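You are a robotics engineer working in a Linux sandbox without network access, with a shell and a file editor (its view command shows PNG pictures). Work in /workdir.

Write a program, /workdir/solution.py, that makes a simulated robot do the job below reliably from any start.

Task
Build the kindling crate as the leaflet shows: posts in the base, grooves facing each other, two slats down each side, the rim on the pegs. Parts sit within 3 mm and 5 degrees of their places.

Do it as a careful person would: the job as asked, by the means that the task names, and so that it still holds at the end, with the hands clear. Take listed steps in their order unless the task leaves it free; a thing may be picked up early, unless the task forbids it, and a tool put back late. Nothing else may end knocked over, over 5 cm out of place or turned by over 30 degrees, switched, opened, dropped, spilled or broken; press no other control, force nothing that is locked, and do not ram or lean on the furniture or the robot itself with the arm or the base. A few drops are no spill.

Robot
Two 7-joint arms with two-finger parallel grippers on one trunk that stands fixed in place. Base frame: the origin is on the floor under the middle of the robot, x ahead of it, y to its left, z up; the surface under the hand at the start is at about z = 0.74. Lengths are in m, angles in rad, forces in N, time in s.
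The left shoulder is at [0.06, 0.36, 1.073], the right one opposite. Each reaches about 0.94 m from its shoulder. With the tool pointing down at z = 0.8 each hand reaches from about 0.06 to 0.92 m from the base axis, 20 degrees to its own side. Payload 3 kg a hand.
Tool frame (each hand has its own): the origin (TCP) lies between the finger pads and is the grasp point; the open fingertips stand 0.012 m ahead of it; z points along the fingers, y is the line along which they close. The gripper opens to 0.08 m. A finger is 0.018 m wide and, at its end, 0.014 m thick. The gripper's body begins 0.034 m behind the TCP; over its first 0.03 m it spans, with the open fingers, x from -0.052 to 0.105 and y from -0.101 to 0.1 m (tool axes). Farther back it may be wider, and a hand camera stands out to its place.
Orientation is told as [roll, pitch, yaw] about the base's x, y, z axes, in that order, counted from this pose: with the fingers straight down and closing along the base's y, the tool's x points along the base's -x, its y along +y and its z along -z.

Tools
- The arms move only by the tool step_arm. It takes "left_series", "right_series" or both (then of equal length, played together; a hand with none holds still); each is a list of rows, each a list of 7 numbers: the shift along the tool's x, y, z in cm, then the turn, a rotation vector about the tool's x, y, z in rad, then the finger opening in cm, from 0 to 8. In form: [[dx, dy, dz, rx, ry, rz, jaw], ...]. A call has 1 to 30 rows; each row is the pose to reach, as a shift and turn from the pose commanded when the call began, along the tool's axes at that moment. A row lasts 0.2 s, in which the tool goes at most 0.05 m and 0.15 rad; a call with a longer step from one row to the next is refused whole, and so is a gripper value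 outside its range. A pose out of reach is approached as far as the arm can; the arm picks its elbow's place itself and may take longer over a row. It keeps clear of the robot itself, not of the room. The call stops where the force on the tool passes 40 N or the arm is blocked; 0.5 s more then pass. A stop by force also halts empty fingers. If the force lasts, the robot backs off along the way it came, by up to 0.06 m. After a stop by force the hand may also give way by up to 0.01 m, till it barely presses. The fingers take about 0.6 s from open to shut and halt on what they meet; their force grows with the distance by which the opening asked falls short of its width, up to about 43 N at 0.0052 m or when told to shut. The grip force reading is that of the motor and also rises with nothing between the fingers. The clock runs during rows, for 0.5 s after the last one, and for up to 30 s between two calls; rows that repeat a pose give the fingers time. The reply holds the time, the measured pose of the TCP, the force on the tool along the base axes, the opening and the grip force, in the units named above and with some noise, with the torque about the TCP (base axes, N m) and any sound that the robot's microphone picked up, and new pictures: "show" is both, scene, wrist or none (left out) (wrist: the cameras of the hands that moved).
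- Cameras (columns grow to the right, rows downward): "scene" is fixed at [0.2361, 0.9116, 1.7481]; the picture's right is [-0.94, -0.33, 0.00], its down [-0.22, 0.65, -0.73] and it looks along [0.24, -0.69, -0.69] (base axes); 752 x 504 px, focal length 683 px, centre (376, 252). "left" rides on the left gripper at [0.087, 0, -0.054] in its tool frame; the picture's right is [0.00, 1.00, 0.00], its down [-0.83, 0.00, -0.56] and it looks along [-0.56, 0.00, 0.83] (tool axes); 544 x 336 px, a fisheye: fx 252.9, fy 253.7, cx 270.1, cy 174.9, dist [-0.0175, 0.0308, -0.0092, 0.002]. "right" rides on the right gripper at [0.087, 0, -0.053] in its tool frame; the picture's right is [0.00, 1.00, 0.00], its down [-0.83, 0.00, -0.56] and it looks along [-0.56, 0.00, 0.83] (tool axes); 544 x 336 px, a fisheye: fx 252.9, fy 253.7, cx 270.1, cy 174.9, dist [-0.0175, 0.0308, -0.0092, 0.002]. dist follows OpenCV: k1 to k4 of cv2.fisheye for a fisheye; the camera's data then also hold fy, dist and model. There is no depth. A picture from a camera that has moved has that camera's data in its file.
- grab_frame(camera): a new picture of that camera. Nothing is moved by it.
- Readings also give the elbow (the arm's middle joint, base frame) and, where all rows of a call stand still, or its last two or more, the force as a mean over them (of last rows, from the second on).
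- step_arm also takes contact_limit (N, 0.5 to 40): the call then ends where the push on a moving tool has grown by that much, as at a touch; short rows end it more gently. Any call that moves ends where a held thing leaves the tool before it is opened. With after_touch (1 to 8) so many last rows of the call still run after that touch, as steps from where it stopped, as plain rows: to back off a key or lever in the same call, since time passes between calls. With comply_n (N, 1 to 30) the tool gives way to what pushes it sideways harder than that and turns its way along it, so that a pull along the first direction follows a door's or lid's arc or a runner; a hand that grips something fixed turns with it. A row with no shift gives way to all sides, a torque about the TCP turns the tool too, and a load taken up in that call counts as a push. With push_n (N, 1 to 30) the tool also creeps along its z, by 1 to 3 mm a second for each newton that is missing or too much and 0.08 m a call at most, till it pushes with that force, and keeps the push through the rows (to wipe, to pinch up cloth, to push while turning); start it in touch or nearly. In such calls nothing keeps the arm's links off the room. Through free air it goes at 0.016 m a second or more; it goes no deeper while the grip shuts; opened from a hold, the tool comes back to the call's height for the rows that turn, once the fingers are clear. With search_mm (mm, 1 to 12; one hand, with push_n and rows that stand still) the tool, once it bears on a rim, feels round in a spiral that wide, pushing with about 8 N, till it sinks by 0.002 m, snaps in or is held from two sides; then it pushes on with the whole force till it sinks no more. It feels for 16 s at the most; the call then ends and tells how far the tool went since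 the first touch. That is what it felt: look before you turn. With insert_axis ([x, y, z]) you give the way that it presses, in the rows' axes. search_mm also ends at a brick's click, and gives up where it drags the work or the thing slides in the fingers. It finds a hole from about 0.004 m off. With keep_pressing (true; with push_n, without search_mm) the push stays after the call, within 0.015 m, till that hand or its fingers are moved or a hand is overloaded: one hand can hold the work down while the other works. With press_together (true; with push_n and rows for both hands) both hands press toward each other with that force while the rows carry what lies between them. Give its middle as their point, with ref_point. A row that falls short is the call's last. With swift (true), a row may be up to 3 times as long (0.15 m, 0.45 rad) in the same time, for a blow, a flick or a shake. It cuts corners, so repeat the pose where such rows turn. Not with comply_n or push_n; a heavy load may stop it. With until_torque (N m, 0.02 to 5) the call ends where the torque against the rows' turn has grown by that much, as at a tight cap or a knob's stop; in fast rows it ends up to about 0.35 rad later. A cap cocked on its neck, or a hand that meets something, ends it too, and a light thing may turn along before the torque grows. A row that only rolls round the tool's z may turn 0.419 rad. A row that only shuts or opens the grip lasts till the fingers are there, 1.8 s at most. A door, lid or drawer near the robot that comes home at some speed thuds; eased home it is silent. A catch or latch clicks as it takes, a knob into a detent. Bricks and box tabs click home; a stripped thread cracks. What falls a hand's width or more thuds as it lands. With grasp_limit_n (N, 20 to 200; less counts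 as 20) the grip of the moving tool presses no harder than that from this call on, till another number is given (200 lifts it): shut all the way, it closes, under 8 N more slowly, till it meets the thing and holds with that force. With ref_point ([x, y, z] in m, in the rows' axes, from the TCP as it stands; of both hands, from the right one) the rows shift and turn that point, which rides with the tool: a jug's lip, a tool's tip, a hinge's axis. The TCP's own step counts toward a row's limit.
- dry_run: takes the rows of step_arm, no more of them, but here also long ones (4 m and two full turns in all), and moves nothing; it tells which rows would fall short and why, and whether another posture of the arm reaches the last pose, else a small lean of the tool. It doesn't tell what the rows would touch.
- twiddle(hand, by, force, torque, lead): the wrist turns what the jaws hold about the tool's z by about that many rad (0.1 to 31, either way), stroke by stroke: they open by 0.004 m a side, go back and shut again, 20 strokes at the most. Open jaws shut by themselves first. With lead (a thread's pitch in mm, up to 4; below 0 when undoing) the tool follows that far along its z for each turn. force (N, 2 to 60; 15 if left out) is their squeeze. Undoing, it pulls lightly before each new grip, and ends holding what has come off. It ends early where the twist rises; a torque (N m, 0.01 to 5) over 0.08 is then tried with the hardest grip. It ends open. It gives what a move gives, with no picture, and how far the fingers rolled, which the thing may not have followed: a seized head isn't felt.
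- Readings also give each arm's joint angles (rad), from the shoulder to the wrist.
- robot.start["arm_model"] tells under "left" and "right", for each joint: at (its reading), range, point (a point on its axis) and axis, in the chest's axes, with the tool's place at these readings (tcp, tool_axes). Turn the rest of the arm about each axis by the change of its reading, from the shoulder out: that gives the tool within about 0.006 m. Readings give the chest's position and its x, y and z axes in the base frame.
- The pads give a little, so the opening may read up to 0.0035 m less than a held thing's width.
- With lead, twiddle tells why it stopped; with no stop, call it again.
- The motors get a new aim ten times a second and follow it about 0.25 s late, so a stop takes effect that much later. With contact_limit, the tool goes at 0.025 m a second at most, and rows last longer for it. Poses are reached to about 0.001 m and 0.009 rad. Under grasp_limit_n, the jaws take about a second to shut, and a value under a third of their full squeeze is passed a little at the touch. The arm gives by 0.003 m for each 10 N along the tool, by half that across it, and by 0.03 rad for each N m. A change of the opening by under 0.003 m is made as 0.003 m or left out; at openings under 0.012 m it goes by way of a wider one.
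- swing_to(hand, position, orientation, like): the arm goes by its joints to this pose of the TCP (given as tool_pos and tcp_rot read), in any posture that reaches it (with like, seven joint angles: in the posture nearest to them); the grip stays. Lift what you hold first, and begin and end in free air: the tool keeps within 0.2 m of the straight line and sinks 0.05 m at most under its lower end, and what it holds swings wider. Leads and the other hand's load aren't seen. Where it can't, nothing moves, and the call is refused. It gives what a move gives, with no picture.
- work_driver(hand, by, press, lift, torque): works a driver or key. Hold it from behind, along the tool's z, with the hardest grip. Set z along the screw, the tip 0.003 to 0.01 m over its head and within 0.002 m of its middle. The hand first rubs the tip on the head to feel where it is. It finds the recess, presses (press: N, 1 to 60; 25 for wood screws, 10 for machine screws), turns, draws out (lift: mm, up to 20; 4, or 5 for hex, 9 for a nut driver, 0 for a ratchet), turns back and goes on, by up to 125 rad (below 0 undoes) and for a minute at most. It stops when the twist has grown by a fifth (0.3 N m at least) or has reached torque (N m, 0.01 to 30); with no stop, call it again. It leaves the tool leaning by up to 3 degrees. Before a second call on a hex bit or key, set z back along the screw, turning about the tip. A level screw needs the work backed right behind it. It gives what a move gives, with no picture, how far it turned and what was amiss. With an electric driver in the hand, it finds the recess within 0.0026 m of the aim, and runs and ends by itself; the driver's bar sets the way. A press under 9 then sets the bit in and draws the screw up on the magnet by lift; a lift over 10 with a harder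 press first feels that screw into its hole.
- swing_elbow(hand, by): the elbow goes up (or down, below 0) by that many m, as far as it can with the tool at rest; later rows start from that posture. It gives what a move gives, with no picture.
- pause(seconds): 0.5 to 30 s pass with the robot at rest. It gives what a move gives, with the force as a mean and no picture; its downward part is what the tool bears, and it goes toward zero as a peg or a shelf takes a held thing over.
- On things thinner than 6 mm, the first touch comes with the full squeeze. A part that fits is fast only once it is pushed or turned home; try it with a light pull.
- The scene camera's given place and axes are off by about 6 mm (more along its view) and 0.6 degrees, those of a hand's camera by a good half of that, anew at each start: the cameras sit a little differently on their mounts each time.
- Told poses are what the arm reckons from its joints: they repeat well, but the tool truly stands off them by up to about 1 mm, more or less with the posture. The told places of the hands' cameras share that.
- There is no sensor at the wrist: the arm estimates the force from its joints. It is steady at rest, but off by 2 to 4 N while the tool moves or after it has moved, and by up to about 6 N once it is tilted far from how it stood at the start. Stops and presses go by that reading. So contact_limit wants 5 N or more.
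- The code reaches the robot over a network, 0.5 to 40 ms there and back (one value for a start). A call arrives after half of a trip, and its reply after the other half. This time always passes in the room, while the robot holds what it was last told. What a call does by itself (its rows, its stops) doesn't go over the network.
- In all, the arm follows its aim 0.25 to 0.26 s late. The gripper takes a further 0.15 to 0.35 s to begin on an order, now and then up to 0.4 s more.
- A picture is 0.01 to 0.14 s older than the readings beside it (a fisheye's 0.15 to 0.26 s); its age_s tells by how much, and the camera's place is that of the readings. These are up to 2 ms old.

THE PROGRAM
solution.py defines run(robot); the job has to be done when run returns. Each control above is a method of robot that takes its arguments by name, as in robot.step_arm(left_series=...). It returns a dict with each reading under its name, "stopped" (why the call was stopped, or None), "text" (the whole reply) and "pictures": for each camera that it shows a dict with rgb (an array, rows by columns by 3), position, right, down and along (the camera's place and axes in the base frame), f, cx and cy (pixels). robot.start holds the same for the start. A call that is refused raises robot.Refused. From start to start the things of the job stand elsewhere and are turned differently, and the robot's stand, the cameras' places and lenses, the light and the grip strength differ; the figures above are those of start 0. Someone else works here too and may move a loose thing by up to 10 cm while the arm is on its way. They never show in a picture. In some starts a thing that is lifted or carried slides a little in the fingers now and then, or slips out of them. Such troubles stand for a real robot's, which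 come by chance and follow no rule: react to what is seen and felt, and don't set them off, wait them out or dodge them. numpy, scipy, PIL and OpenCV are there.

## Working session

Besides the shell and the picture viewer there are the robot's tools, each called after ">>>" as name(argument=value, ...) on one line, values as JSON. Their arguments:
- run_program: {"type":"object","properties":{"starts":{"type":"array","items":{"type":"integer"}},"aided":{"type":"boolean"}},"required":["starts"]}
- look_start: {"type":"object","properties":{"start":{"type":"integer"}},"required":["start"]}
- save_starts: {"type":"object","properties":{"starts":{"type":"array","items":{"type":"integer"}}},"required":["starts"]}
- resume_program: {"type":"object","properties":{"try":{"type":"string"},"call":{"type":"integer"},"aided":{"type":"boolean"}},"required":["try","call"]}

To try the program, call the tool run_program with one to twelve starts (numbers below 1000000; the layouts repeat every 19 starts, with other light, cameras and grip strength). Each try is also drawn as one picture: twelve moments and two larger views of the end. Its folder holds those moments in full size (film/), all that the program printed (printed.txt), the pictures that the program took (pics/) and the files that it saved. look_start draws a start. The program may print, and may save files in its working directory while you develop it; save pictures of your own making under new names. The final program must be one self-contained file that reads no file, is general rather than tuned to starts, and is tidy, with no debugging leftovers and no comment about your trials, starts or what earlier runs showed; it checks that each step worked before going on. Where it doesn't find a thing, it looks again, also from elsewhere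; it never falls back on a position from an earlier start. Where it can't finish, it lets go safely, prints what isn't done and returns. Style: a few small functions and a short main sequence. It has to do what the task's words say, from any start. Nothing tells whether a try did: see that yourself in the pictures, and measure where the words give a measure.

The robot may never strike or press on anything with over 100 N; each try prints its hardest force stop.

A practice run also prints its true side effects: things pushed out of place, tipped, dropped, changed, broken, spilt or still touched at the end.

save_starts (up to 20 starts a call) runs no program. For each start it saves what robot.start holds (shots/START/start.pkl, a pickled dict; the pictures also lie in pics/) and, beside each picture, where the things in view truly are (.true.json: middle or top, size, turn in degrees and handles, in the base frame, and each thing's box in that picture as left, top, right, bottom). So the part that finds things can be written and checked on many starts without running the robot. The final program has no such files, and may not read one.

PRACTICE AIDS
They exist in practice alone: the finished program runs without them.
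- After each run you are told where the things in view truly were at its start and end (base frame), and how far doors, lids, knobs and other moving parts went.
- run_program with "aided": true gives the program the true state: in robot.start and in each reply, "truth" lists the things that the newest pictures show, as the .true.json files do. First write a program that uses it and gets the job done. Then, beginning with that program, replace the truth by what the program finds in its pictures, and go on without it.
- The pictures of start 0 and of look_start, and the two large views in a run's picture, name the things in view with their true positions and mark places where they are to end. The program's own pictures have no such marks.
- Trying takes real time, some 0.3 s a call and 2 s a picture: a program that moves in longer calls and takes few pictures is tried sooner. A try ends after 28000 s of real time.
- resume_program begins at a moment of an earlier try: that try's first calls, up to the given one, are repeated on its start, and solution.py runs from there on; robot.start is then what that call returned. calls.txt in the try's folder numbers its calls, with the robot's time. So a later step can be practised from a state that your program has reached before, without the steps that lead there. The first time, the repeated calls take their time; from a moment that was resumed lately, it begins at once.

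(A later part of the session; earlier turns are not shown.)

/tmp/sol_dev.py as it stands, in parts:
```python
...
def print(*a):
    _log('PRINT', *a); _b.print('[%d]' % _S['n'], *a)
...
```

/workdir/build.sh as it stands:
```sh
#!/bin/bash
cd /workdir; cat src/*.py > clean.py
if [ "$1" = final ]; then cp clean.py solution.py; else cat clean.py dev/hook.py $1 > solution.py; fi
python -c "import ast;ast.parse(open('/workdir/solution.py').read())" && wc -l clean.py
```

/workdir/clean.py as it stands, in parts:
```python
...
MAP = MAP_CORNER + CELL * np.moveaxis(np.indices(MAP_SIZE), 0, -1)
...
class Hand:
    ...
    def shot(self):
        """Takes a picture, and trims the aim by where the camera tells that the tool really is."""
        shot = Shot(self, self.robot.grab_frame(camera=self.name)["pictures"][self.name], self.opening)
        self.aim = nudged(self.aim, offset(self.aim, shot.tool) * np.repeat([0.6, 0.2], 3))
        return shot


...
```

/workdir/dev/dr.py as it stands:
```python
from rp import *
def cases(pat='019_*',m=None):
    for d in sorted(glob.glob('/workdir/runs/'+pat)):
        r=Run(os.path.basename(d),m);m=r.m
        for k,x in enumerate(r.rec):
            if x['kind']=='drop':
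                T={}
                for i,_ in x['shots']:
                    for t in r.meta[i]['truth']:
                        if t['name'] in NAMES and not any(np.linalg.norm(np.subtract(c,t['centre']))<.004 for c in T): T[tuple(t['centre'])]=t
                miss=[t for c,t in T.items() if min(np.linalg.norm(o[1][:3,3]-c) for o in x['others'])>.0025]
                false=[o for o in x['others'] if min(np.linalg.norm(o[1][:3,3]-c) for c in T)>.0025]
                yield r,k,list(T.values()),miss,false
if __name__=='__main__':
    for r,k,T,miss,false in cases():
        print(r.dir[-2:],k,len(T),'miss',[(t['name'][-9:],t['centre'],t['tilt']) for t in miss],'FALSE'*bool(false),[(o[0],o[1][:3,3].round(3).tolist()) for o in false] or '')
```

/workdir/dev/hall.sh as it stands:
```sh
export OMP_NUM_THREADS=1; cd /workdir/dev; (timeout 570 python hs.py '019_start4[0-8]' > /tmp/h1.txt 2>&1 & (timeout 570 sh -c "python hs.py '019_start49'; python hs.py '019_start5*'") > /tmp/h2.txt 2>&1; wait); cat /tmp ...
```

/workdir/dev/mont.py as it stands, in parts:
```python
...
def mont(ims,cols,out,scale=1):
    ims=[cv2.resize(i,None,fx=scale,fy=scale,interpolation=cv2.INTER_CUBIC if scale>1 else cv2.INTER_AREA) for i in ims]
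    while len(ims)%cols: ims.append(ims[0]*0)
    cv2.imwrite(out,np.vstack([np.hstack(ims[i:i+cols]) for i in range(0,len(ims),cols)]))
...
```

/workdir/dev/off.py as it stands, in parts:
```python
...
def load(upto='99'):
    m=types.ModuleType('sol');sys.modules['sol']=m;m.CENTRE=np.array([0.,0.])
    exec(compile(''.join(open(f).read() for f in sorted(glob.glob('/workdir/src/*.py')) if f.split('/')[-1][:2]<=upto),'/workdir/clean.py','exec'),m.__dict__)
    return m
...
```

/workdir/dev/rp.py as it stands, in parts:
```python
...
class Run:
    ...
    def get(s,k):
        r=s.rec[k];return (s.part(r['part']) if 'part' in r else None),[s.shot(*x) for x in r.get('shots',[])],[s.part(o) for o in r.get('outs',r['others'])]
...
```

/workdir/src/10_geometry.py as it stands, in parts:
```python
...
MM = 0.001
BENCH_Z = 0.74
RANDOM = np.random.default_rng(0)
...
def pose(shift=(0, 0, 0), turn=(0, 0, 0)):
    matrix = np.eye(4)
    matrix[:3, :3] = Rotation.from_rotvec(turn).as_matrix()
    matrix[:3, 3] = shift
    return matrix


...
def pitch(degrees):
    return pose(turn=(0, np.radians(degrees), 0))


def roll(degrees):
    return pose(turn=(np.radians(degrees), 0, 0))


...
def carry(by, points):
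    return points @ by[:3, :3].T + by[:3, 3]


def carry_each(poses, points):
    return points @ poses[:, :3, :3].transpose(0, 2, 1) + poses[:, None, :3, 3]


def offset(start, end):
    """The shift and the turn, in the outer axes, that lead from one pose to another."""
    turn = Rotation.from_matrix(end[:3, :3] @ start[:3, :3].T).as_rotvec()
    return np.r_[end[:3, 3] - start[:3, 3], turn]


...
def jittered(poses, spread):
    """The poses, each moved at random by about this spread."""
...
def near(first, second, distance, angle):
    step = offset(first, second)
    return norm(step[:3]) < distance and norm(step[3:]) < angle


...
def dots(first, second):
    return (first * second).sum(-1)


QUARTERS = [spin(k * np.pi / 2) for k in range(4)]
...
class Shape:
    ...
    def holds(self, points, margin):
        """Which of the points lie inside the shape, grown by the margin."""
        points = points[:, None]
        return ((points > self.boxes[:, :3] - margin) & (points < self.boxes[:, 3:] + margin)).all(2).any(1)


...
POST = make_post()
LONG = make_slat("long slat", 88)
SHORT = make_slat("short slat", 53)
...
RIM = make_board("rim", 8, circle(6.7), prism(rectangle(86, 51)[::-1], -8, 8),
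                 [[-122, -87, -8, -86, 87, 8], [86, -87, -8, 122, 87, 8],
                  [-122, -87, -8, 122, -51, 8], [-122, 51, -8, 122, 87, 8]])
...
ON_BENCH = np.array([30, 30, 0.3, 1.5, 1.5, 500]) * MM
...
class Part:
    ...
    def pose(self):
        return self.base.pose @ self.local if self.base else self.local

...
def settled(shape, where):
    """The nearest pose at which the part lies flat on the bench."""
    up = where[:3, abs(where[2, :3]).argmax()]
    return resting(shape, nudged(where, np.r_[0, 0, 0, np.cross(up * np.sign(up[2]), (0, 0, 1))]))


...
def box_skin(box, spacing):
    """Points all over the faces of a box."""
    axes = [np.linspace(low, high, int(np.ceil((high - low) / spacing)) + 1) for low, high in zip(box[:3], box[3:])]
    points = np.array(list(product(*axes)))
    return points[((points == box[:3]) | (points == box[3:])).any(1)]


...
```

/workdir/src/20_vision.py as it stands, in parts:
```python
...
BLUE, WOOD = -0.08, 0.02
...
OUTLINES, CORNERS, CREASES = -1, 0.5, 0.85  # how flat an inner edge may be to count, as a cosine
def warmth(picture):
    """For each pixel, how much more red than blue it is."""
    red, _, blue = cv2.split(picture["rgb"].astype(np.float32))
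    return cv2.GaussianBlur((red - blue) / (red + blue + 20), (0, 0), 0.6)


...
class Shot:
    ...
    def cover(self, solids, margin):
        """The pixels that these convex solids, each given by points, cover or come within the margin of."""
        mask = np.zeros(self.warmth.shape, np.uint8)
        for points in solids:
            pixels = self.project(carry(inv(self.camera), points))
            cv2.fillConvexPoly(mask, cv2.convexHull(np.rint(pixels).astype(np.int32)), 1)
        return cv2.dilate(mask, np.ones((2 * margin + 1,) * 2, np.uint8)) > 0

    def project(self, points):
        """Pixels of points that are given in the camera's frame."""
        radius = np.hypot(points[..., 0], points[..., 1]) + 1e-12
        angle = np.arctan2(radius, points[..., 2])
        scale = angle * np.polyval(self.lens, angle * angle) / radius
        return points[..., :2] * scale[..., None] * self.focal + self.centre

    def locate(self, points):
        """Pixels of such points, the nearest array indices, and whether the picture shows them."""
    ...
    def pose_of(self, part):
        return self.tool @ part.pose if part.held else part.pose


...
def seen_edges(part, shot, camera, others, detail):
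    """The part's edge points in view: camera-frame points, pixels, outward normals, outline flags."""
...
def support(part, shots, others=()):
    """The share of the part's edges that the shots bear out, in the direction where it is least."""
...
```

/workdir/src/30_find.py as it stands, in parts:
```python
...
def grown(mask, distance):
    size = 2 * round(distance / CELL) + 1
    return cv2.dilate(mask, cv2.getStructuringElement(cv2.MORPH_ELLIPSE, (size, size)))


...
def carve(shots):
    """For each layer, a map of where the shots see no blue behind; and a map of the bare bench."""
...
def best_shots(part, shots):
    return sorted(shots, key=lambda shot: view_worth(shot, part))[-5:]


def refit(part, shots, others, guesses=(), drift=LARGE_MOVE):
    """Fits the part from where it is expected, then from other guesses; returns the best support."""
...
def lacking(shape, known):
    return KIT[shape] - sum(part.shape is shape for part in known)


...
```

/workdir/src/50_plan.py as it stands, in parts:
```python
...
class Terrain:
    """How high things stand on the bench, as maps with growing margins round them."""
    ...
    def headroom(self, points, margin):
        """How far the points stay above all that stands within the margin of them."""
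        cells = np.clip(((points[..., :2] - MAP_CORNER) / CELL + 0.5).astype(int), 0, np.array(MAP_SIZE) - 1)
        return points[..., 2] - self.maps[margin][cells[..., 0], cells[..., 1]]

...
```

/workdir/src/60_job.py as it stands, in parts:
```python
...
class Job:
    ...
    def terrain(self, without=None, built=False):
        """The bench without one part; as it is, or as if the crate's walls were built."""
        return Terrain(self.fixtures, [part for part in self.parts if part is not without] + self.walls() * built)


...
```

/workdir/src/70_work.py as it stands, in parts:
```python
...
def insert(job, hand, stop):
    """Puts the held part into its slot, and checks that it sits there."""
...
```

```bash
cd /workdir && cat dev/mock.py dev/ev.py dev/e5.py dev/rp.py
```

```text
"""Kinematic mock with a box renderer: checks program logic only."""
import sys,os,types,pickle,numpy as np,cv2
sys.path.insert(0,'/workdir/dev')
from lay import truth
from off import true_parts
from numpy.linalg import inv,norm
from scipy.spatial.transform import Rotation as Rot
class Refused(Exception): pass
class Mock:
    Refused=Refused
    def __init__(s,m,st,event=None):
        s.m=m;d=pickle.load(open(f'/workdir/shots/{st}/start.pkl','rb'));s.parts=true_parts(m,truth(st));s.t=0;s.rng=np.random.default_rng(st);s.event=event;s.warned=set()
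        s.tool={h:m.pose(d[h+'_tool_pos'])@m.DOWN for h in('left','right')};s.jaw={h:.08 for h in s.tool};s.held={h:None for h in s.tool}
        s.cam={h:{k:v for k,v in d['pictures'][h].items() if k!='rgb'} for h in s.tool};s.rays={};s.n=0;s.grips=0
        s.mount={h:m.MOUNT@m.pose(s.rng.normal(0,.002,3),s.rng.normal(0,.004,3)) for h in s.tool}
        for h,c in s.cam.items():
            v,u=np.indices((336,544));x=(u-c['cx'])/c['f'];y=(v-c['cy'])/c['fy'];r=np.hypot(x,y)+1e-9;a=np.linspace(0,1.6,999)
            t=np.interp(r,a*np.polyval(np.r_[c['dist'][::-1],1],a*a),a);s.rays[h]=np.dstack([x/r*np.sin(t),y/r*np.sin(t),np.cos(t)]).reshape(-1,3).astype(np.float32)
        s.start=dict(s.reply(),pictures={h:s.pic(h) for h in s.tool});s.start['chest position']=d['chest position']
        s.hands={h:m.Hand(s,h,k) for h,k in(('left',1),('right',-1))}
    def pic(s,h):
        m=s.m;C=s.tool[h]@s.mount[h];R=s.rays[h]@C[:3,:3].T.astype(np.float32);e=C[:3,3]
        z=np.where(R[:,2]<-.01,(.74-e[2])/np.minimum(R[:,2],-.01),9);P=e+R*z[:,None]
        im=np.where(((abs(P[:,0]-.61)<.4)&(abs(P[:,1])<.7)&(z<9))[:,None],np.float32([60,110,180]),np.float32([140,130,125]))
        for i,p in enumerate(s.parts):
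            c=p.pose[:3,3]-e;rad=norm(p.shape.half);k=np.nonzero(R@(c/norm(c))>(np.sqrt(1-(rad/norm(c))**2) if norm(c)>rad else -1))[0]
            r=(R[k]@p.pose[:3,:3]+1e-9).T;o=m.carry(inv(p.pose),e)
            for b in p.shape.boxes:
                lo=(b[:3]-o)[:,None]/r;hi=(b[3:]-o)[:,None]/r;a=np.minimum(lo,hi);en=a.max(0);ok=(en<np.maximum(lo,hi).min(0))&(en>0)&(en<z[k])
                z[k[ok]]=en[ok];hz=e[2]+en[ok]*R[k[ok],2]
                im[k[ok]]=(np.array([.6,.78,1])[a[:,ok].argmax(0)]*(.6+.04*(i%3) if p.shape is m.POST else .82+.07*(i%3))*(.8+np.clip(hz-.74,0,.13)*2))[:,None]*[225,190,150]
        im=im.reshape(336,544,3);im[-14:]=200;im=cv2.GaussianBlur(im,(0,0),.8).astype(np.uint8);T=s.tool[h]@m.MOUNT
        s.n+=1;cv2.imwrite('pics/%03d_%s.png'%(max(s.n-2,0),h),im[...,::-1])
        return dict(s.cam[h],rgb=im,position=T[:3,3],right=T[:3,0],down=T[:3,1],along=T[:3,2])
    def reply(s,stopped=None):
        o=dict(t=s.t,stopped=stopped,text='')
        for h,T in s.tool.items():
            o.update({h+'_tool_pos':T[:3,3].round(4).tolist(),h+'_tcp_rot':Rot.from_matrix((T@s.m.DOWN)[:3,:3]).as_euler('xyz').tolist(),h+'_gripper_width':s.jaw[h],h+'_gripper_force':0,h+'_ft_force':[0,0,0],h+'_joint angles':[0]*7})
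        return o
    def warn(s,*a):
        if (s.grips,a[:2]) not in s.warned: s.warned.add((s.grips,a[:2]));s.m.print('MOCK',*a)
    def grab_frame(s,camera): return dict(stopped=None,text='taken',pictures={camera:s.pic(camera)})
    def pause(s,seconds): return s.reply()
    def inside(s,P,p,shrink=0):
        q=s.m.carry(inv(p.pose),P)[:,None];return ((q>p.shape.boxes[:,:3]+shrink)&(q<p.shape.boxes[:,3:]-shrink)).all(2).any(1)
    def step_arm(s,left_series=None,right_series=None,**kw):
        m=s.m;h='left' if left_series else 'right';rows=left_series or right_series;T0=s.tool[h];assert 1<=len(rows)<=30
        for r in rows:
            T=T0@m.pose(np.array(r[:3])/100,r[3:6]);s.t+=.2
            if not m.near(T,s.tool[h],.05,.15) or not 0<=r[6]<=8: raise Refused(str(m.offset(T,s.tool[h])))
            if not .22<norm(s.hands[h].wrists(T[None])[0]-s.hands[h].shoulder)<.717: s.warn('reach',h,T[:3,3]);break
            s.tool[h]=T;j=r[6]/100
            if s.held[h] and j>s.jaw[h]:
                p=s.held[h][0];s.held[h]=None
                if p.shape is m.SHORT and abs(p.pose[2,3]-.783)<.002: p.pose=m.at_height(p.pose,.78)
            if not s.held[h]:
                y=np.linspace(-.5,.5,161)*s.jaw[h];s.jaw[h]=j
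                for p in s.parts if j==0 else ():
                    k=sum(s.inside(m.carry(T,np.c_[y*0+x,y,y*0+z]),p) for x in(-.0085,.0085) for z in(.005,.0115))>0
                    if k.any():
                        L=inv(T)@p.pose;ax=abs(L[1,:3]).argmax();n=L[:3,ax]*np.sign(L[1,ax]);w=np.ptp(y[k])
                        L=m.pose(turn=np.cross(n,(0,1,0))/np.sinc(np.arccos(min(n[1],1))/np.pi))@m.pose((0,-(y[k].max()+y[k].min())/2,0))@L
                        if p.shape in(m.LONG,m.SHORT) and ax==1: w=.012;L[1,3]=0
                        s.held[h]=[p,L];s.jaw[h]=w;s.grips+=1
            if s.held[h]: s.held[h][0].pose=T@s.held[h][1]
            skin=m.carry(T,m.hand_skin(round(s.jaw[h],3)));load=s.held[h] and s.held[h][0]
            for p in s.parts:
                if p is not load and norm(p.pose[:3,3]-T[:3,3])<.3:
                    if s.inside(skin,p,.0003).any(): s.warn('hand hits',p.shape.name,T[:3,3])
                    if load and s.inside(m.carry(load.pose,load.shape.points),p,.0025).any(): s.warn('load hits',p.shape.name,T[:3,3])
            if skin[:,2].min()<.74: s.warn('hand hits','bench')
            O=s.tool['left' if h=='right' else 'right']
            if norm(O[:3,3]-T[:3,3])<.3 and norm(skin[::3,None]-m.carry(O,m.hand_skin(.08))[::3],axis=2).min()<.03: s.warn('hands','close')
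            if s.event and s.event(s,h): return s.reply('lost')
        return s.reply()
    def score(s):
        m=s.m;b=[p for p in s.parts if p.shape is m.BASE][0]
        return sum(any(p.shape is sl.shape and any(m.near(w,b.pose@sl.place,.003,.087) for w in m.twins(p.shape,p.pose)) for p in s.parts) for c in m.COURSES for sl in c)
def go(st,event=None,prep=None,tag=''):
    d=f'/workdir/runs/mock{st}{tag}';os.system(f'rm -rf {d};mkdir -p {d}/pics');os.chdir(d)
    m=types.ModuleType('sol');sys.modules['sol']=m;exec(compile(open(os.environ.get('SOL','/workdir/solution.py')).read(),'/workdir/solution.py','exec'),m.__dict__)
    r=Mock(m,st,event)
    if prep: prep(r)
    m.run(r);print('== start',st,tag,'score',r.score(),flush=True)
if __name__=='__main__':
    for st in sys.argv[1:]: go(int(st))
"""Mock runs with injected events: python ev.py kind start..."""
import sys; sys.path.insert(0,'/workdir/dev')
from mock import *
def free_pose(r,p,turn,rng,around=None,rad=.1):
    m=r.m;T=m.Terrain(np.zeros(m.MAP_SIZE,np.float32),[q for q in r.parts if q is not p]);c=p.pose[:2,3] if around is None else around
    for k in range(3000):
        xy=c+rng.uniform(-1,1,2)*rad*(1+k/500);w=m.resting(p.shape,m.pose((*xy,0),(0,0,rng.uniform(0,6.3)))@turn)
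        P=m.carry(m.raised(w,.001),p.shape.points);P[:,2]=.741
        if .3<xy[0]<.78 and abs(xy[1])<.5 and T.headroom(P,9).min()>0: return w
def fallen(shape):
    def prep(r):
        m=r.m;s=getattr(m,shape);p=[q for q in r.parts if q.shape is s][0]
        p.pose=free_pose(r,p,m.FALLEN[s][0]@(m.QUARTERS[r.rng.integers(4)] if s is m.POST else m.pose()),r.rng)
    return dict(prep=prep)
def drop(n):
    def ev(r,h):
        m=r.m
        if r.grips==n and r.held[h] and r.tool[h][2,3]>.88:
            p=r.held[h][0];r.held[h]=None;r.jaw[h]=0
            p.pose=free_pose(r,p,m.FALLEN.get(p.shape,(m.pose(),))[0],r.rng);m.print('EVENT drop',p.shape.name);return True
    return dict(event=ev)
def shove(n):
    def ev(r,h):
        m=r.m
        if r.grips==n and r.held[h] and not hasattr(r,'done'):
            r.done=1;b=[p for p in r.parts if p.shape is m.BASE][0];inn=[p for p in r.parts if p is not r.held[h][0] and (abs(m.carry(inv(b.pose),p.pose[:3,3])[:2])<(.11,.075)).all()]
            T=m.Terrain(np.zeros(m.MAP_SIZE,np.float32),[q for q in r.parts if q not in inn])
            for k in range(999):
                a=r.rng.uniform(0,6.3);d=m.pose(np.r_[np.cos(a),np.sin(a),0]*.1*(1-k/1000))
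                if (d@b.pose)[0,3]<.68 and T.headroom(m.carry(m.raised(d@b.pose,.001),b.shape.points),9).min()>0: break
            for p in inn: p.pose=d@p.pose
            m.print('EVENT shove',d[:3,3])
    return dict(event=ev)
if __name__=='__main__':
    for st in sys.argv[2:]: go(int(st),tag='_'+''.join(c for c in sys.argv[1] if c.isalnum()),**eval(sys.argv[1]))


def _drop(job, shape, xy, rng):
    picks = [best_pick(p, job.hands, job.terrain(p)) for p in job.loose() if p.shape is shape and abs(p.pose[2, 2]) > .99]
    pick = min(picks, key=lambda k: k.cost)
    if not np.isfinite(pick.cost): return
    pick_up(job, pick); h = pick.hand
    view(job, h, pose((*xy, 0.85), (0, 0, rng.uniform(-1, 1))) @ pitch(rng.choice([0, 10]) + 15 * (shape is RIM)) @ DOWN)
    _log('DROP', shape.name, h.tool[:3, 3])
    h.jaw = h.opening + 0.004
    a = rng.uniform(0, 6.3)
    try: h.move(pose((.08 * np.cos(a), .08 * np.sin(a), 0)) @ h.aim, rng.uniform(.008, .02))
    except Setback: pass
    job.parts.remove(h.load); h.load = None; h.set_jaw(.06)
    h.read(h.robot.pause(seconds=1.5))
    shots = overview(job, 0) + overview(job, -1.2)
    _S['quiet'] = True; sort_out(job, shots); _S['quiet'] = False
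    _REC.append(dict(kind='drop', n=_S['n'], shots=[(s.id, s.hand.mount) for s in shots], others=[_snap(o) for o in job.parts]))

def _run(robot):
    job = Job(robot); rng = np.random.default_rng(int(robot.start['pictures']['scene']['position'][0] * 1e4) % 9973)
    for _ in range(rng.integers(1, 3)): fill_one(job)
    for shape, over in ((POST, BASE), (POST, [RIM, LONG, SHORT][rng.integers(3)]), ([LONG, SHORT][rng.integers(2)], [BASE, LONG][rng.integers(2)]), (RIM, BASE)):
        try:
            t = max((p for p in job.parts if p.shape is over), key=lambda p: p.pose[1, 3] - p.pose[0, 3])
            _drop(job, shape, t.pose[:2, 3] + rng.uniform(-1, 1, 2) * (.09 if over in (BASE, RIM) else .03), rng)
        except (Setback, ValueError) as e:
            print('skip', e)
            if job.holder(): abandon(job, job.holder())
from off import *
import cv2,json,os
from mont import mont
class Run:
    def __init__(s,name,m=None):
        s.m=m or load();s.dir=f'/workdir/runs/{name}';s.meta,s.rec=pickle.load(open(s.dir+'/rec.pkl','rb'))
        fs=sorted([f for f in glob.glob(s.dir+'/pics/*.png') if not os.path.basename(f).startswith('000')],key=lambda f:int(os.path.basename(f).split('_')[0]))
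        assert len(fs)==len(s.meta),(len(fs),len(s.meta))
        s.files=dict(zip(sorted(s.meta),fs));s.shapes={k.name:k for k in s.m.KIT}
        s.mounts=dict(zip(('left','right'),[r for r in s.rec if r['kind']=='stock'][-1]['mounts']))
    def shot(s,i,mount=None):
        d=dict(s.meta[i]);d['rgb']=cv2.imread(s.files[i])[...,::-1];h=H(s.m,d['hand']);h.cast=d['cast'];h.mount=s.mounts[d['hand']] if mount is None else mount
        o=s.m.Shot(h,d,d['opening']);o.id=i;return o
    def part(s,t):
        p=s.m.Part(s.shapes[t[0]],t[1],t[2]);p.held=t[3];p.slot=t[4] or None;return p
    def get(s,k):
        r=s.rec[k];return (s.part(r['part']) if 'part' in r else None),[s.shot(*x) for x in r.get('shots',[])],[s.part(o) for o in r.get('outs',r['others'])]
    def pics(s,k,scale=2):
        p,shots,o=s.get(k)
        if p: p.pose=s.rec[k]['out'];o=o+[p]
        return [draw(s.m,x,o,scale) for x in shots]
if __name__=='__main__':
    r=Run(sys.argv[1]);ims=sum([r.pics(int(k)) for k in sys.argv[2:]],[])
    mont(ims,2 if len(ims)>1 else 1,'../view/a.png',1 if len(ims)<3 else .75)
```

```bash
cd /workdir/dev && cat > df.py <<'E'
from dr import *
m=load();ims=[]
for st,kk in [tuple(map(int,a.split(':'))) for a in sys.argv[1:]]:
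  for r,k,T,miss,false in cases('019_start%d'%st,m):
    if kk and k!=kk: continue
    _,shots,parts=r.get(k)
    old=[r.shot(i) for i in range(1,9)]
    print(k,[(np.abs(m.offset(a.tool,b.tool))*1000).round(1).max() for a,b in zip(old,shots)])
    if not kk: continue
    for i in (2,3,6,7):
        a,b=[np.log(cv2.GaussianBlur(s.layers[...,:3],(0,0),.8)+.04) for s in (old[i],shots[i])]
        K=np.ones((5,5),np.uint8)
        d=np.maximum(b-cv2.dilate(a,K),cv2.erode(a,K)-b).max(2)
        ims+=[cv2.imread(r.files[shots[i].id]),cv2.cvtColor(np.uint8(np.clip(d/.3,0,1)*255),cv2.COLOR_GRAY2BGR)]
if ims: mont(ims,2,'../view/a.png')
E
export OMP_NUM_THREADS=1; python df.py 40:0 41:0 40:61
```

```text
61 [np.float64(2.2), np.float64(4.0), np.float64(3.4), np.float64(5.2), np.float64(4.6), np.float64(3.2), np.float64(4.5), np.float64(2.7)]
98 [np.float64(2.5), np.float64(1.6), np.float64(1.8), np.float64(4.2), np.float64(3.4), np.float64(3.8), np.float64(3.8), np.float64(3.2)]
155 [np.float64(3.8), np.float64(1.2), np.float64(1.7), np.float64(3.8), np.float64(6.0), np.float64(10.8), np.float64(4.2), np.float64(1.7)]
213 [np.float64(8.4), np.float64(3.0), np.float64(1.4), np.float64(4.6), np.float64(5.9), np.float64(6.3), np.float64(5.3), np.float64(5.2)]
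73 [np.float64(2.8), np.float64(8.0), np.float64(3.0), np.float64(2.5), np.float64(2.0), np.float64(5.9), np.float64(5.3), np.float64(6.8)]
108 [np.float64(3.0), np.float64(1.9), np.float64(2.4), np.float64(3.0), np.float64(5.7), np.float64(3.4), np.float64(3.4), np.float64(6.2)]
153 [np.float64(5.7), np.float64(7.2), np.float64(3.0), np.float64(9.9), np.float64(4.5), np.float64(4.6), np.float64(5.1), np.float64(5.9)]
195 [np.float64(3.9), np.float64(3.8), np.float64(2.5), np.float64(6.5), np.float64(4.7), np.float64(7.2), np.float64(3.6), np.float64(5.8)]
61 [np.float64(2.2), np.float64(4.0), np.float64(3.4), np.float64(5.2), np.float64(4.6), np.float64(3.2), np.float64(4.5), np.float64(2.7)]
```

View /workdir/view/a.png

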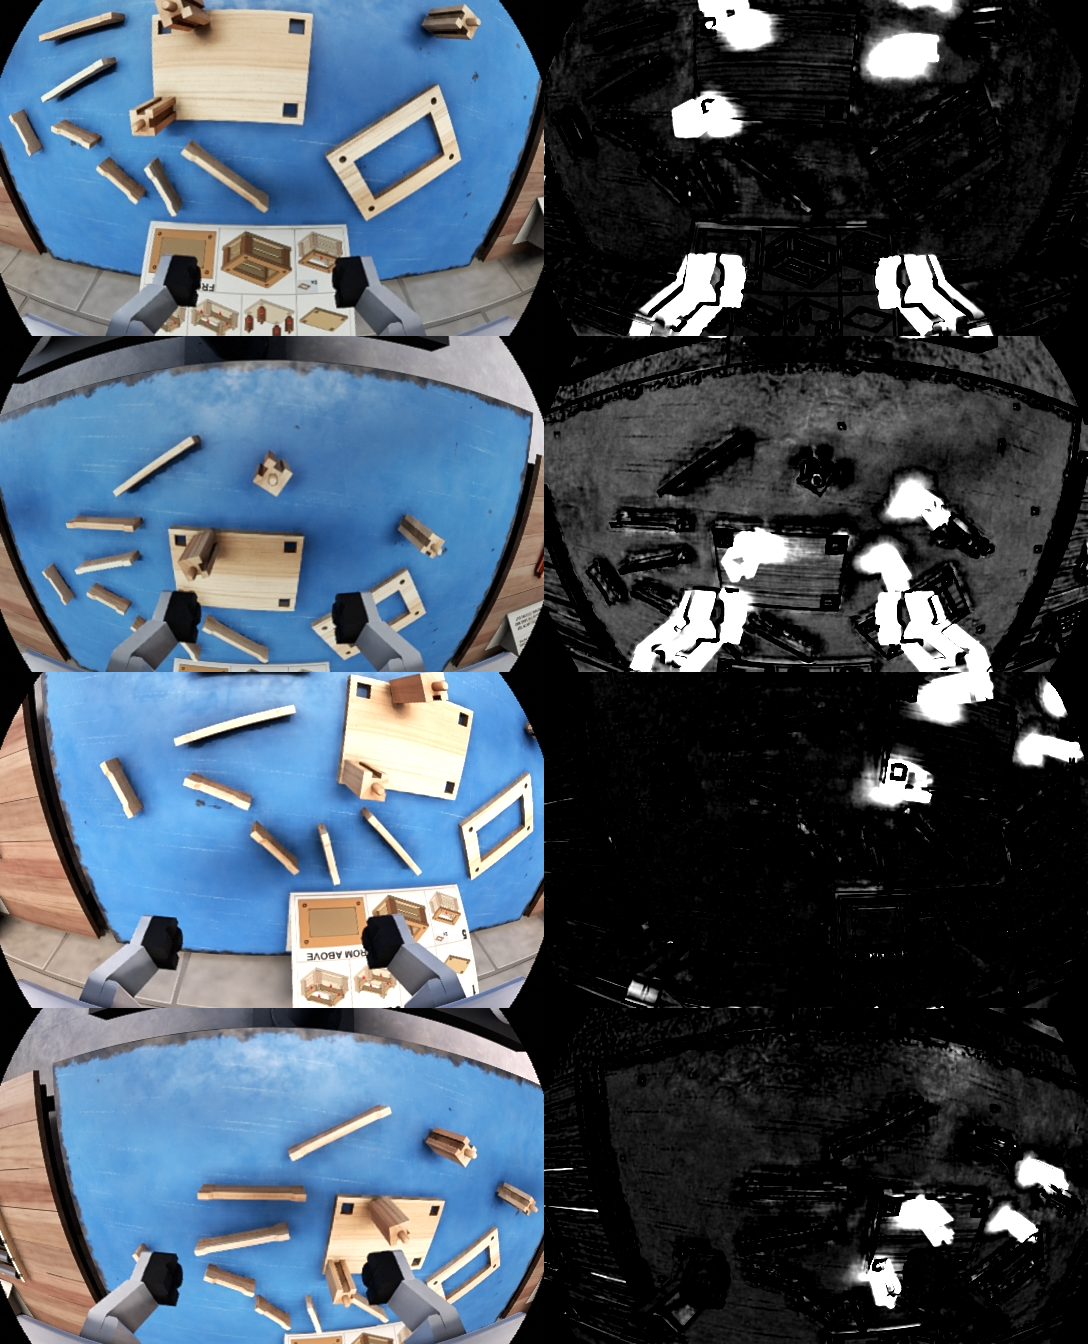

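```bash
cd /workdir && cat > src/35_stray.py <<'E'
# ---------------------------------------------------------------- finding parts that fell

# The ways in which a part comes to rest.
RESTS = {RIM: [pose()], LONG: [pose(), roll(90)], SHORT: [pose(), roll(90)], POST: [pose(), pitch(90)]}


def news(shot, earlier):
    """The shot, with all counted as blue that has not changed since an earlier one from the same place."""
    shot, patch = copy(shot), np.ones((5, 5))
    for old in earlier:
        if near(old.camera, shot.camera, 3 * MM, 0.015):
            now, before = (np.log(cv2.blur(some.layers[..., :3], (3, 3)) + 0.04) for some in (shot, old))
            now -= np.median(now - before)
            change = np.maximum(now - cv2.dilate(before, patch), cv2.erode(before, patch) - now).max(2)
            shot.warmth = np.where(cv2.dilate(change, patch) > 0.2, shot.warmth, -1)
    return shot


def clues(shot, known, bench):
    """What the known parts do not account for: a map that favours stray wood, and one of stray edges.

    An edge is a complex number whose angle is twice that of its normal.
    """
    on_bench = np.zeros(shot.warmth.shape, np.uint8)
    on_bench[shot.locate(carry(inv(shot.camera), np.insert(MAP[bench], 2, BENCH_Z, axis=1)))[1]] = 1
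    wood = cv2.dilate(on_bench, np.ones((5, 5))) * (shot.warmth > BLUE)
    solids = [carry(shot.pose_of(part), box_skin(box, 0.04)) for part in known for box in part.shape.boxes]
    stray = cv2.dilate(wood * (shot.warmth > WOOD) * ~shot.cover(solids, 2), np.ones((3, 3)))
    to_wood = cv2.distanceTransform(np.uint8(shot.warmth < BLUE), cv2.DIST_L2, 3)
    down, right = np.gradient(np.log(gaussian_filter(shot.layers[..., :3].mean(2), 0.7) + 0.04))
    edges = cv2.dilate(wood, np.ones((5, 5))) * (right + 1j * down) ** 2 / (right ** 2 + down ** 2 + 0.05 ** 2)
    seen = np.concatenate([seen_edges(part, shot, shot.camera, known, detail)[0]
                           for part, detail in product(known, (OUTLINES, CORNERS))])
    edges[shot.cover(carry(shot.camera, seen)[:, None], 2)] = 0
    return 0.3 * stray - 0.15 * np.clip(to_wood - 1.5, 0, 12), edges


def likeness(shape, poses, shot, area, edges):
    """How well a part at each of the poses accounts for a shot's clues: weighted sums, and their weights."""
    to_camera = np.float32(inv(shot.camera) @ poses)
    own, tangents, sides = (np.float32(some[shape.sample]) for some in (shape.points, shape.tangents, shape.normals))
    points, ahead = (carry_each(to_camera, some).reshape(-1, 3) for some in (own, own + MM * tangents))
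    toward = np.inner(inv(to_camera)[:, :3, 3], sides) > dots(sides, own[:, None])
    pixels, cells, shown = shot.locate(points)
    along = (shot.project(ahead) - pixels) @ (1, 1j) + 1e-6
    scores = area[cells] - (toward[..., 0] | toward[..., 1]).ravel() * (edges[cells] * along.conj() / along).real
    weights = shown.reshape(len(poses), -1) / norm(to_camera[:, :3, 3:], axis=1) ** 2
    return np.array([dots(weights, scores.reshape(weights.shape)), weights.sum(1)])


def breed(shape, poses, shots, maps):
    """The best few of the poses, no two on one spot, each improved by ever smaller random changes."""
    broods = poses[:, None]
    for blur, count, spread in ((3, 400, 5), (3, 200, 4), (2, 100, 3), (2, 60, 2), (1.2, 40, 1), (1.2, 8, 0)):
        batches, sums = np.array_split(broods.reshape(-1, 4, 4), 30), 0
        for shot, (area, edges) in zip(shots, maps):
            ridges = blur * (gaussian_filter(edges, blur) - gaussian_filter(edges, 3 * blur))
            sums += np.hstack([likeness(shape, batch, shot, area, ridges) for batch in batches])
        scores = (sums[0] / (sums[1] + 300)).reshape(len(broods), -1)
        poses = broods[np.arange(len(broods)), scores.argmax(1)][np.argsort(-scores.max(1))]
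        poses = poses[np.sort(np.unique(poses[:, :3, 3] // 0.015, axis=0, return_index=True)[1])[:count]]
        spread = spread * MM * np.repeat([1, 1.5 / norm(shape.half)], 3)
        broods = np.stack([jittered(poses, spread * share) for share in np.linspace(0, 1.5, 30)], 1)
        broods[:, 1:4] = broods[:, 1:4] @ (QUARTERS[1:] if shape is POST else pose())
    return poses


def scattered(shape, spots, terrain):
    """Random poses at which the part rests on the bench or on other things, over these spots."""
    poses = np.repeat(RESTS[shape], 20000, axis=0)
    poses[:, :2, 3] = RANDOM.choice(spots, len(poses))
    poses = jittered(poses, [MM, MM, 0, 0, 0, 9])
    poses[::3] = jittered(poses[::3], [0, 0, 0, 0.3, 0.3, 0])
    poses[:, 2, 3] -= terrain.headroom(carry_each(poses, shape.points[::5]), 0).min(1)
    return poses


def intrudes(part, others):
    """Whether the part would have to reach into the bench or into another part."""
    points = carry(part.pose, part.shape.points)
    inside = [other.shape.holds(carry(inv(other.pose), points), -2 * MM) for other in others if not other.held]
    return np.any([*inside, points[:, 2] < BENCH_Z - 2 * MM], axis=0).mean() > 0.02


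def stray_poses(shape, shots, known, fixtures):
    """The likeliest poses of a part that may lie anyhow."""
    bench = (grown(fixtures, 12 * MM) == 0) & (MAP[..., 0] < 0.85)
    solid = carve(shots)[0]
    wood = np.uint8(bench & (np.maximum(solid[:2].min(0), solid[2:4].min(0)) > 0.7))
    poses = scattered(shape, MAP[grown(wood, shape.half[1]) > 0 if wood.any() else bench], Terrain(fixtures, known))
    return breed(shape, poses, shots, [clues(shot, known, bench) for shot in shots])


def best_stray(shape, poses, shots, known):
    """The part at the one of these poses that the shots bear out best, and its support."""
    trials = {part: refit(part, best_shots(part, shots), known) * (not intrudes(part, known))
              for part in (Part(shape, start, ASKEW) for start in poses)}
    part = max(trials, key=trials.get)
    if near(part.pose, settled(shape, part.pose), 1.5 * MM, 0.04):
        part.play = ON_BENCH
    return part, trials[part]


E
./build.sh; cd dev; cat > hs.py <<'E'
from dr import *
m=load()
for r,k,T,miss,false in cases(sys.argv[1],m):
    if len(sys.argv)>2 and k!=int(sys.argv[2]): continue
    _,shots,parts=r.get(k);fx=[x for x in r.rec if x['kind']=='stock'][0]['fixtures'].astype(np.float32)
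    alls=shots;shots=shots[:8];old=[r.shot(i) for i in range(1,9)];new=[m.news(s,old) for s in shots]
    known=[p for p in parts if p.pose[2,2]>.99 and min(np.linalg.norm(p.pose[:3,3]-t['centre']) for t in T)<.006]
    todo=[t for t in T if min(np.linalg.norm(p.pose[:3,3]-t['centre']) for p in known)>.006]
    t0=time.time();out=[]
    for s in (m.RIM,m.LONG,m.SHORT,m.POST):
        while m.lacking(s,known):
            P=m.stray_poses(s,new,known,fx);p,v=m.best_stray(s,P,alls,known)
            err=lambda w:min([np.linalg.norm(w[:3,3]-t['centre'])*1000 for t in todo if t['name'].endswith(s.name)]+[999])
            ok=err(p.pose)<4
            out.append('%s %s %.2f e%.1f z%.3f (%s)'%(s.name[:5],'ok' if ok else 'FALSE' if v>.52 else 'MISS',v,err(p.pose),p.pose[2,3],''.join('+' if err(w)<8 else 'o' if err(w)<40 else '-' for w in P)))
            if not ok: break
            known.append(p)
    print(r.dir[-2:],k,'%.0fs'%(time.time()-t0),'; '.join(out),flush=True)
E
sh hall.sh
```

```text
1518 clean.py
40 61 12s post ok .83 e.8 z.821 (+++ooooo)
40 98 24s post ok .76 e.5 z.758 (+ooooooo); post ok .85 e.7 z.821 (++oo+ooo)
40 155 34s short ok .85 e.7 z.757 (+-------); post ok .77 e.6 z.758 (++oooooo); post ok .82 e.8 z.821 (+ooo-ooo)
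40 213 42s rim ok .79 e.5 z.766 (+oooo-oo); short ok .90 e.4 z.757 (--+----o); post ok .76 e.5 z.758 (+ooooooo); post ok .76 e.7 z.821 (+ooo--oo)
41 73 13s post ok .80 e.1 z.776 (+ooooooo)
41 108 24s post ok .77 e1.7 z.774 (+oo+oooo); post ok .76 e.4 z.776 (o+ooooo-)
41 153 35s short ok .85 e.9 z.746 (+ooo--+-); post ok .81 e1.5 z.774 (+ooooooo); post ok .77 e.6 z.776 (++oooooo)
41 195 42s rim ok .91 e.8 z.814 (+ooo----); short ok .82 e1.3 z.745 (+oo--o-o); post ok .85 e1.2 z.759 (+oo-ooo-); post ok .76 e.2 z.776 (+ooooooo)
42 68 12s post ok .79 e1.7 z.820 (+++ooooo)
42 103 23s post ok .79 e.7 z.757 (+oooooo-); post ok .83 e1.7 z.820 (+ooooooo)
42 150 52s long  ok .82 e2.2 z.750 (+++ooooo); long  ok .88 e.7 z.746 (+o+ooooo); long  ok .81 e1.6 z.745 (++ooooo-); post ok .76 e.7 z.757 (+ooooooo); post ok .83 e2.0 z.820 (+oo+oooo)
42 207 64s rim ok .95 e1.8 z.766 (++oooooo); long  ok .83 e1.9 z.751 (+++o+ooo); long  ok .89 e1.2 z.745 (+++ooooo); long  ok .77 e1.4 z.745 (ooooo-o-); post ok .83 e.7 z.757 (+oooooo-); post MISS .38 e3.3 z.826 (ooooo--o)
48 61 13s post ok .80 e.5 z.758 (+ooooooo)
48 93 24s post ok .81 e.8 z.758 (+++o+ooo); post ok .80 e.4 z.758 (+ooooooo)
48 120 32s rim ok .89 e.5 z.766 (++ooooo-); post ok .83 e.8 z.758 (o+oooooo); post ok .78 e.4 z.758 (++oooooo)
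49 68 12s post ok .79 e1.4 z.821 (+ooooo+o)
49 103 24s post ok .75 e2.0 z.819 (+ooooo-+); post ok .79 e1.4 z.821 (+o+ooooo)
49 157 34s long  ok .66 e1.0 z.777 (+ooo-o--); post ok .75 e1.8 z.819 (+o+ooooo); post ok .77 e1.3 z.821 (oooooooo)
49 209 54s rim ok .82 e1.9 z.812 (o---o-o-); long  ok .62 e1.0 z.776 (++oo----); long  MISS .00 e235.0 z.768 (--------); post ok .77 e1.2 z.758 (o+ooooo+); post ok .75 e2.3 z.758 (o+ooo---)
51 69 13s post ok .65 e1.7 z.774 (+ooooooo)
51 104 25s post ok .88 e.5 z.758 (++oooooo); post MISS .30 e8.0 z.781 (oooooooo)
51 160 35s long  MISS .20 e141.7 z.769 (+------o); post ok .84 e.4 z.758 (+ooooooo); post ok .70 e1.5 z.775 (+oo--oo-)
51 216 43s rim ok .93 e.4 z.789 (++ooooo-); long  MISS .24 e151.6 z.791 (--------); post ok .87 e.5 z.758 (+ooooooo); post MISS .26 e117.4 z.812 (--------)
52 61 12s post ok .76 e.9 z.821 (+ooooooo)
52 96 25s post ok .70 e1.1 z.758 (++oooooo); post ok .75 e.9 z.821 (++oooooo)
52 153 34s long  ok .84 e1.0 z.754 (++oooo--); post ok .71 e1.0 z.758 (oooooooo); post ok .76 e.8 z.821 (+ooo+ooo)
52 213 42s rim ok .93 e.2 z.763 (++------); long  ok .85 e1.0 z.754 (+oooooo-); post ok .77 e1.0 z.757 (oooooooo); post ok .77 e1.3 z.821 (+oo-oooo)
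54 66 13s post ok .66 e.5 z.821 (+-oo-+oo)
54 101 25s post ok .80 e1.7 z.758 (++oooooo); post ok .63 e1.0 z.822 (+ooo--oo)
54 146 35s long  MISS .00 e75.2 z.770 (--------); post ok .84 e1.1 z.758 (+ooo+oo-); post ok .67 e.8 z.821 (-+----o-)
54 213 53s rim ok .94 e1.2 z.783 (+ooo-o-o); long  ok .81 e1.8 z.763 (+-------); short MISS .36 e411.7 z.764 (--------); post ok .84 e1.2 z.758 (+ooooooo); post ok .69 e1.3 z.821 (+o--ooo-)
74 8 0
```

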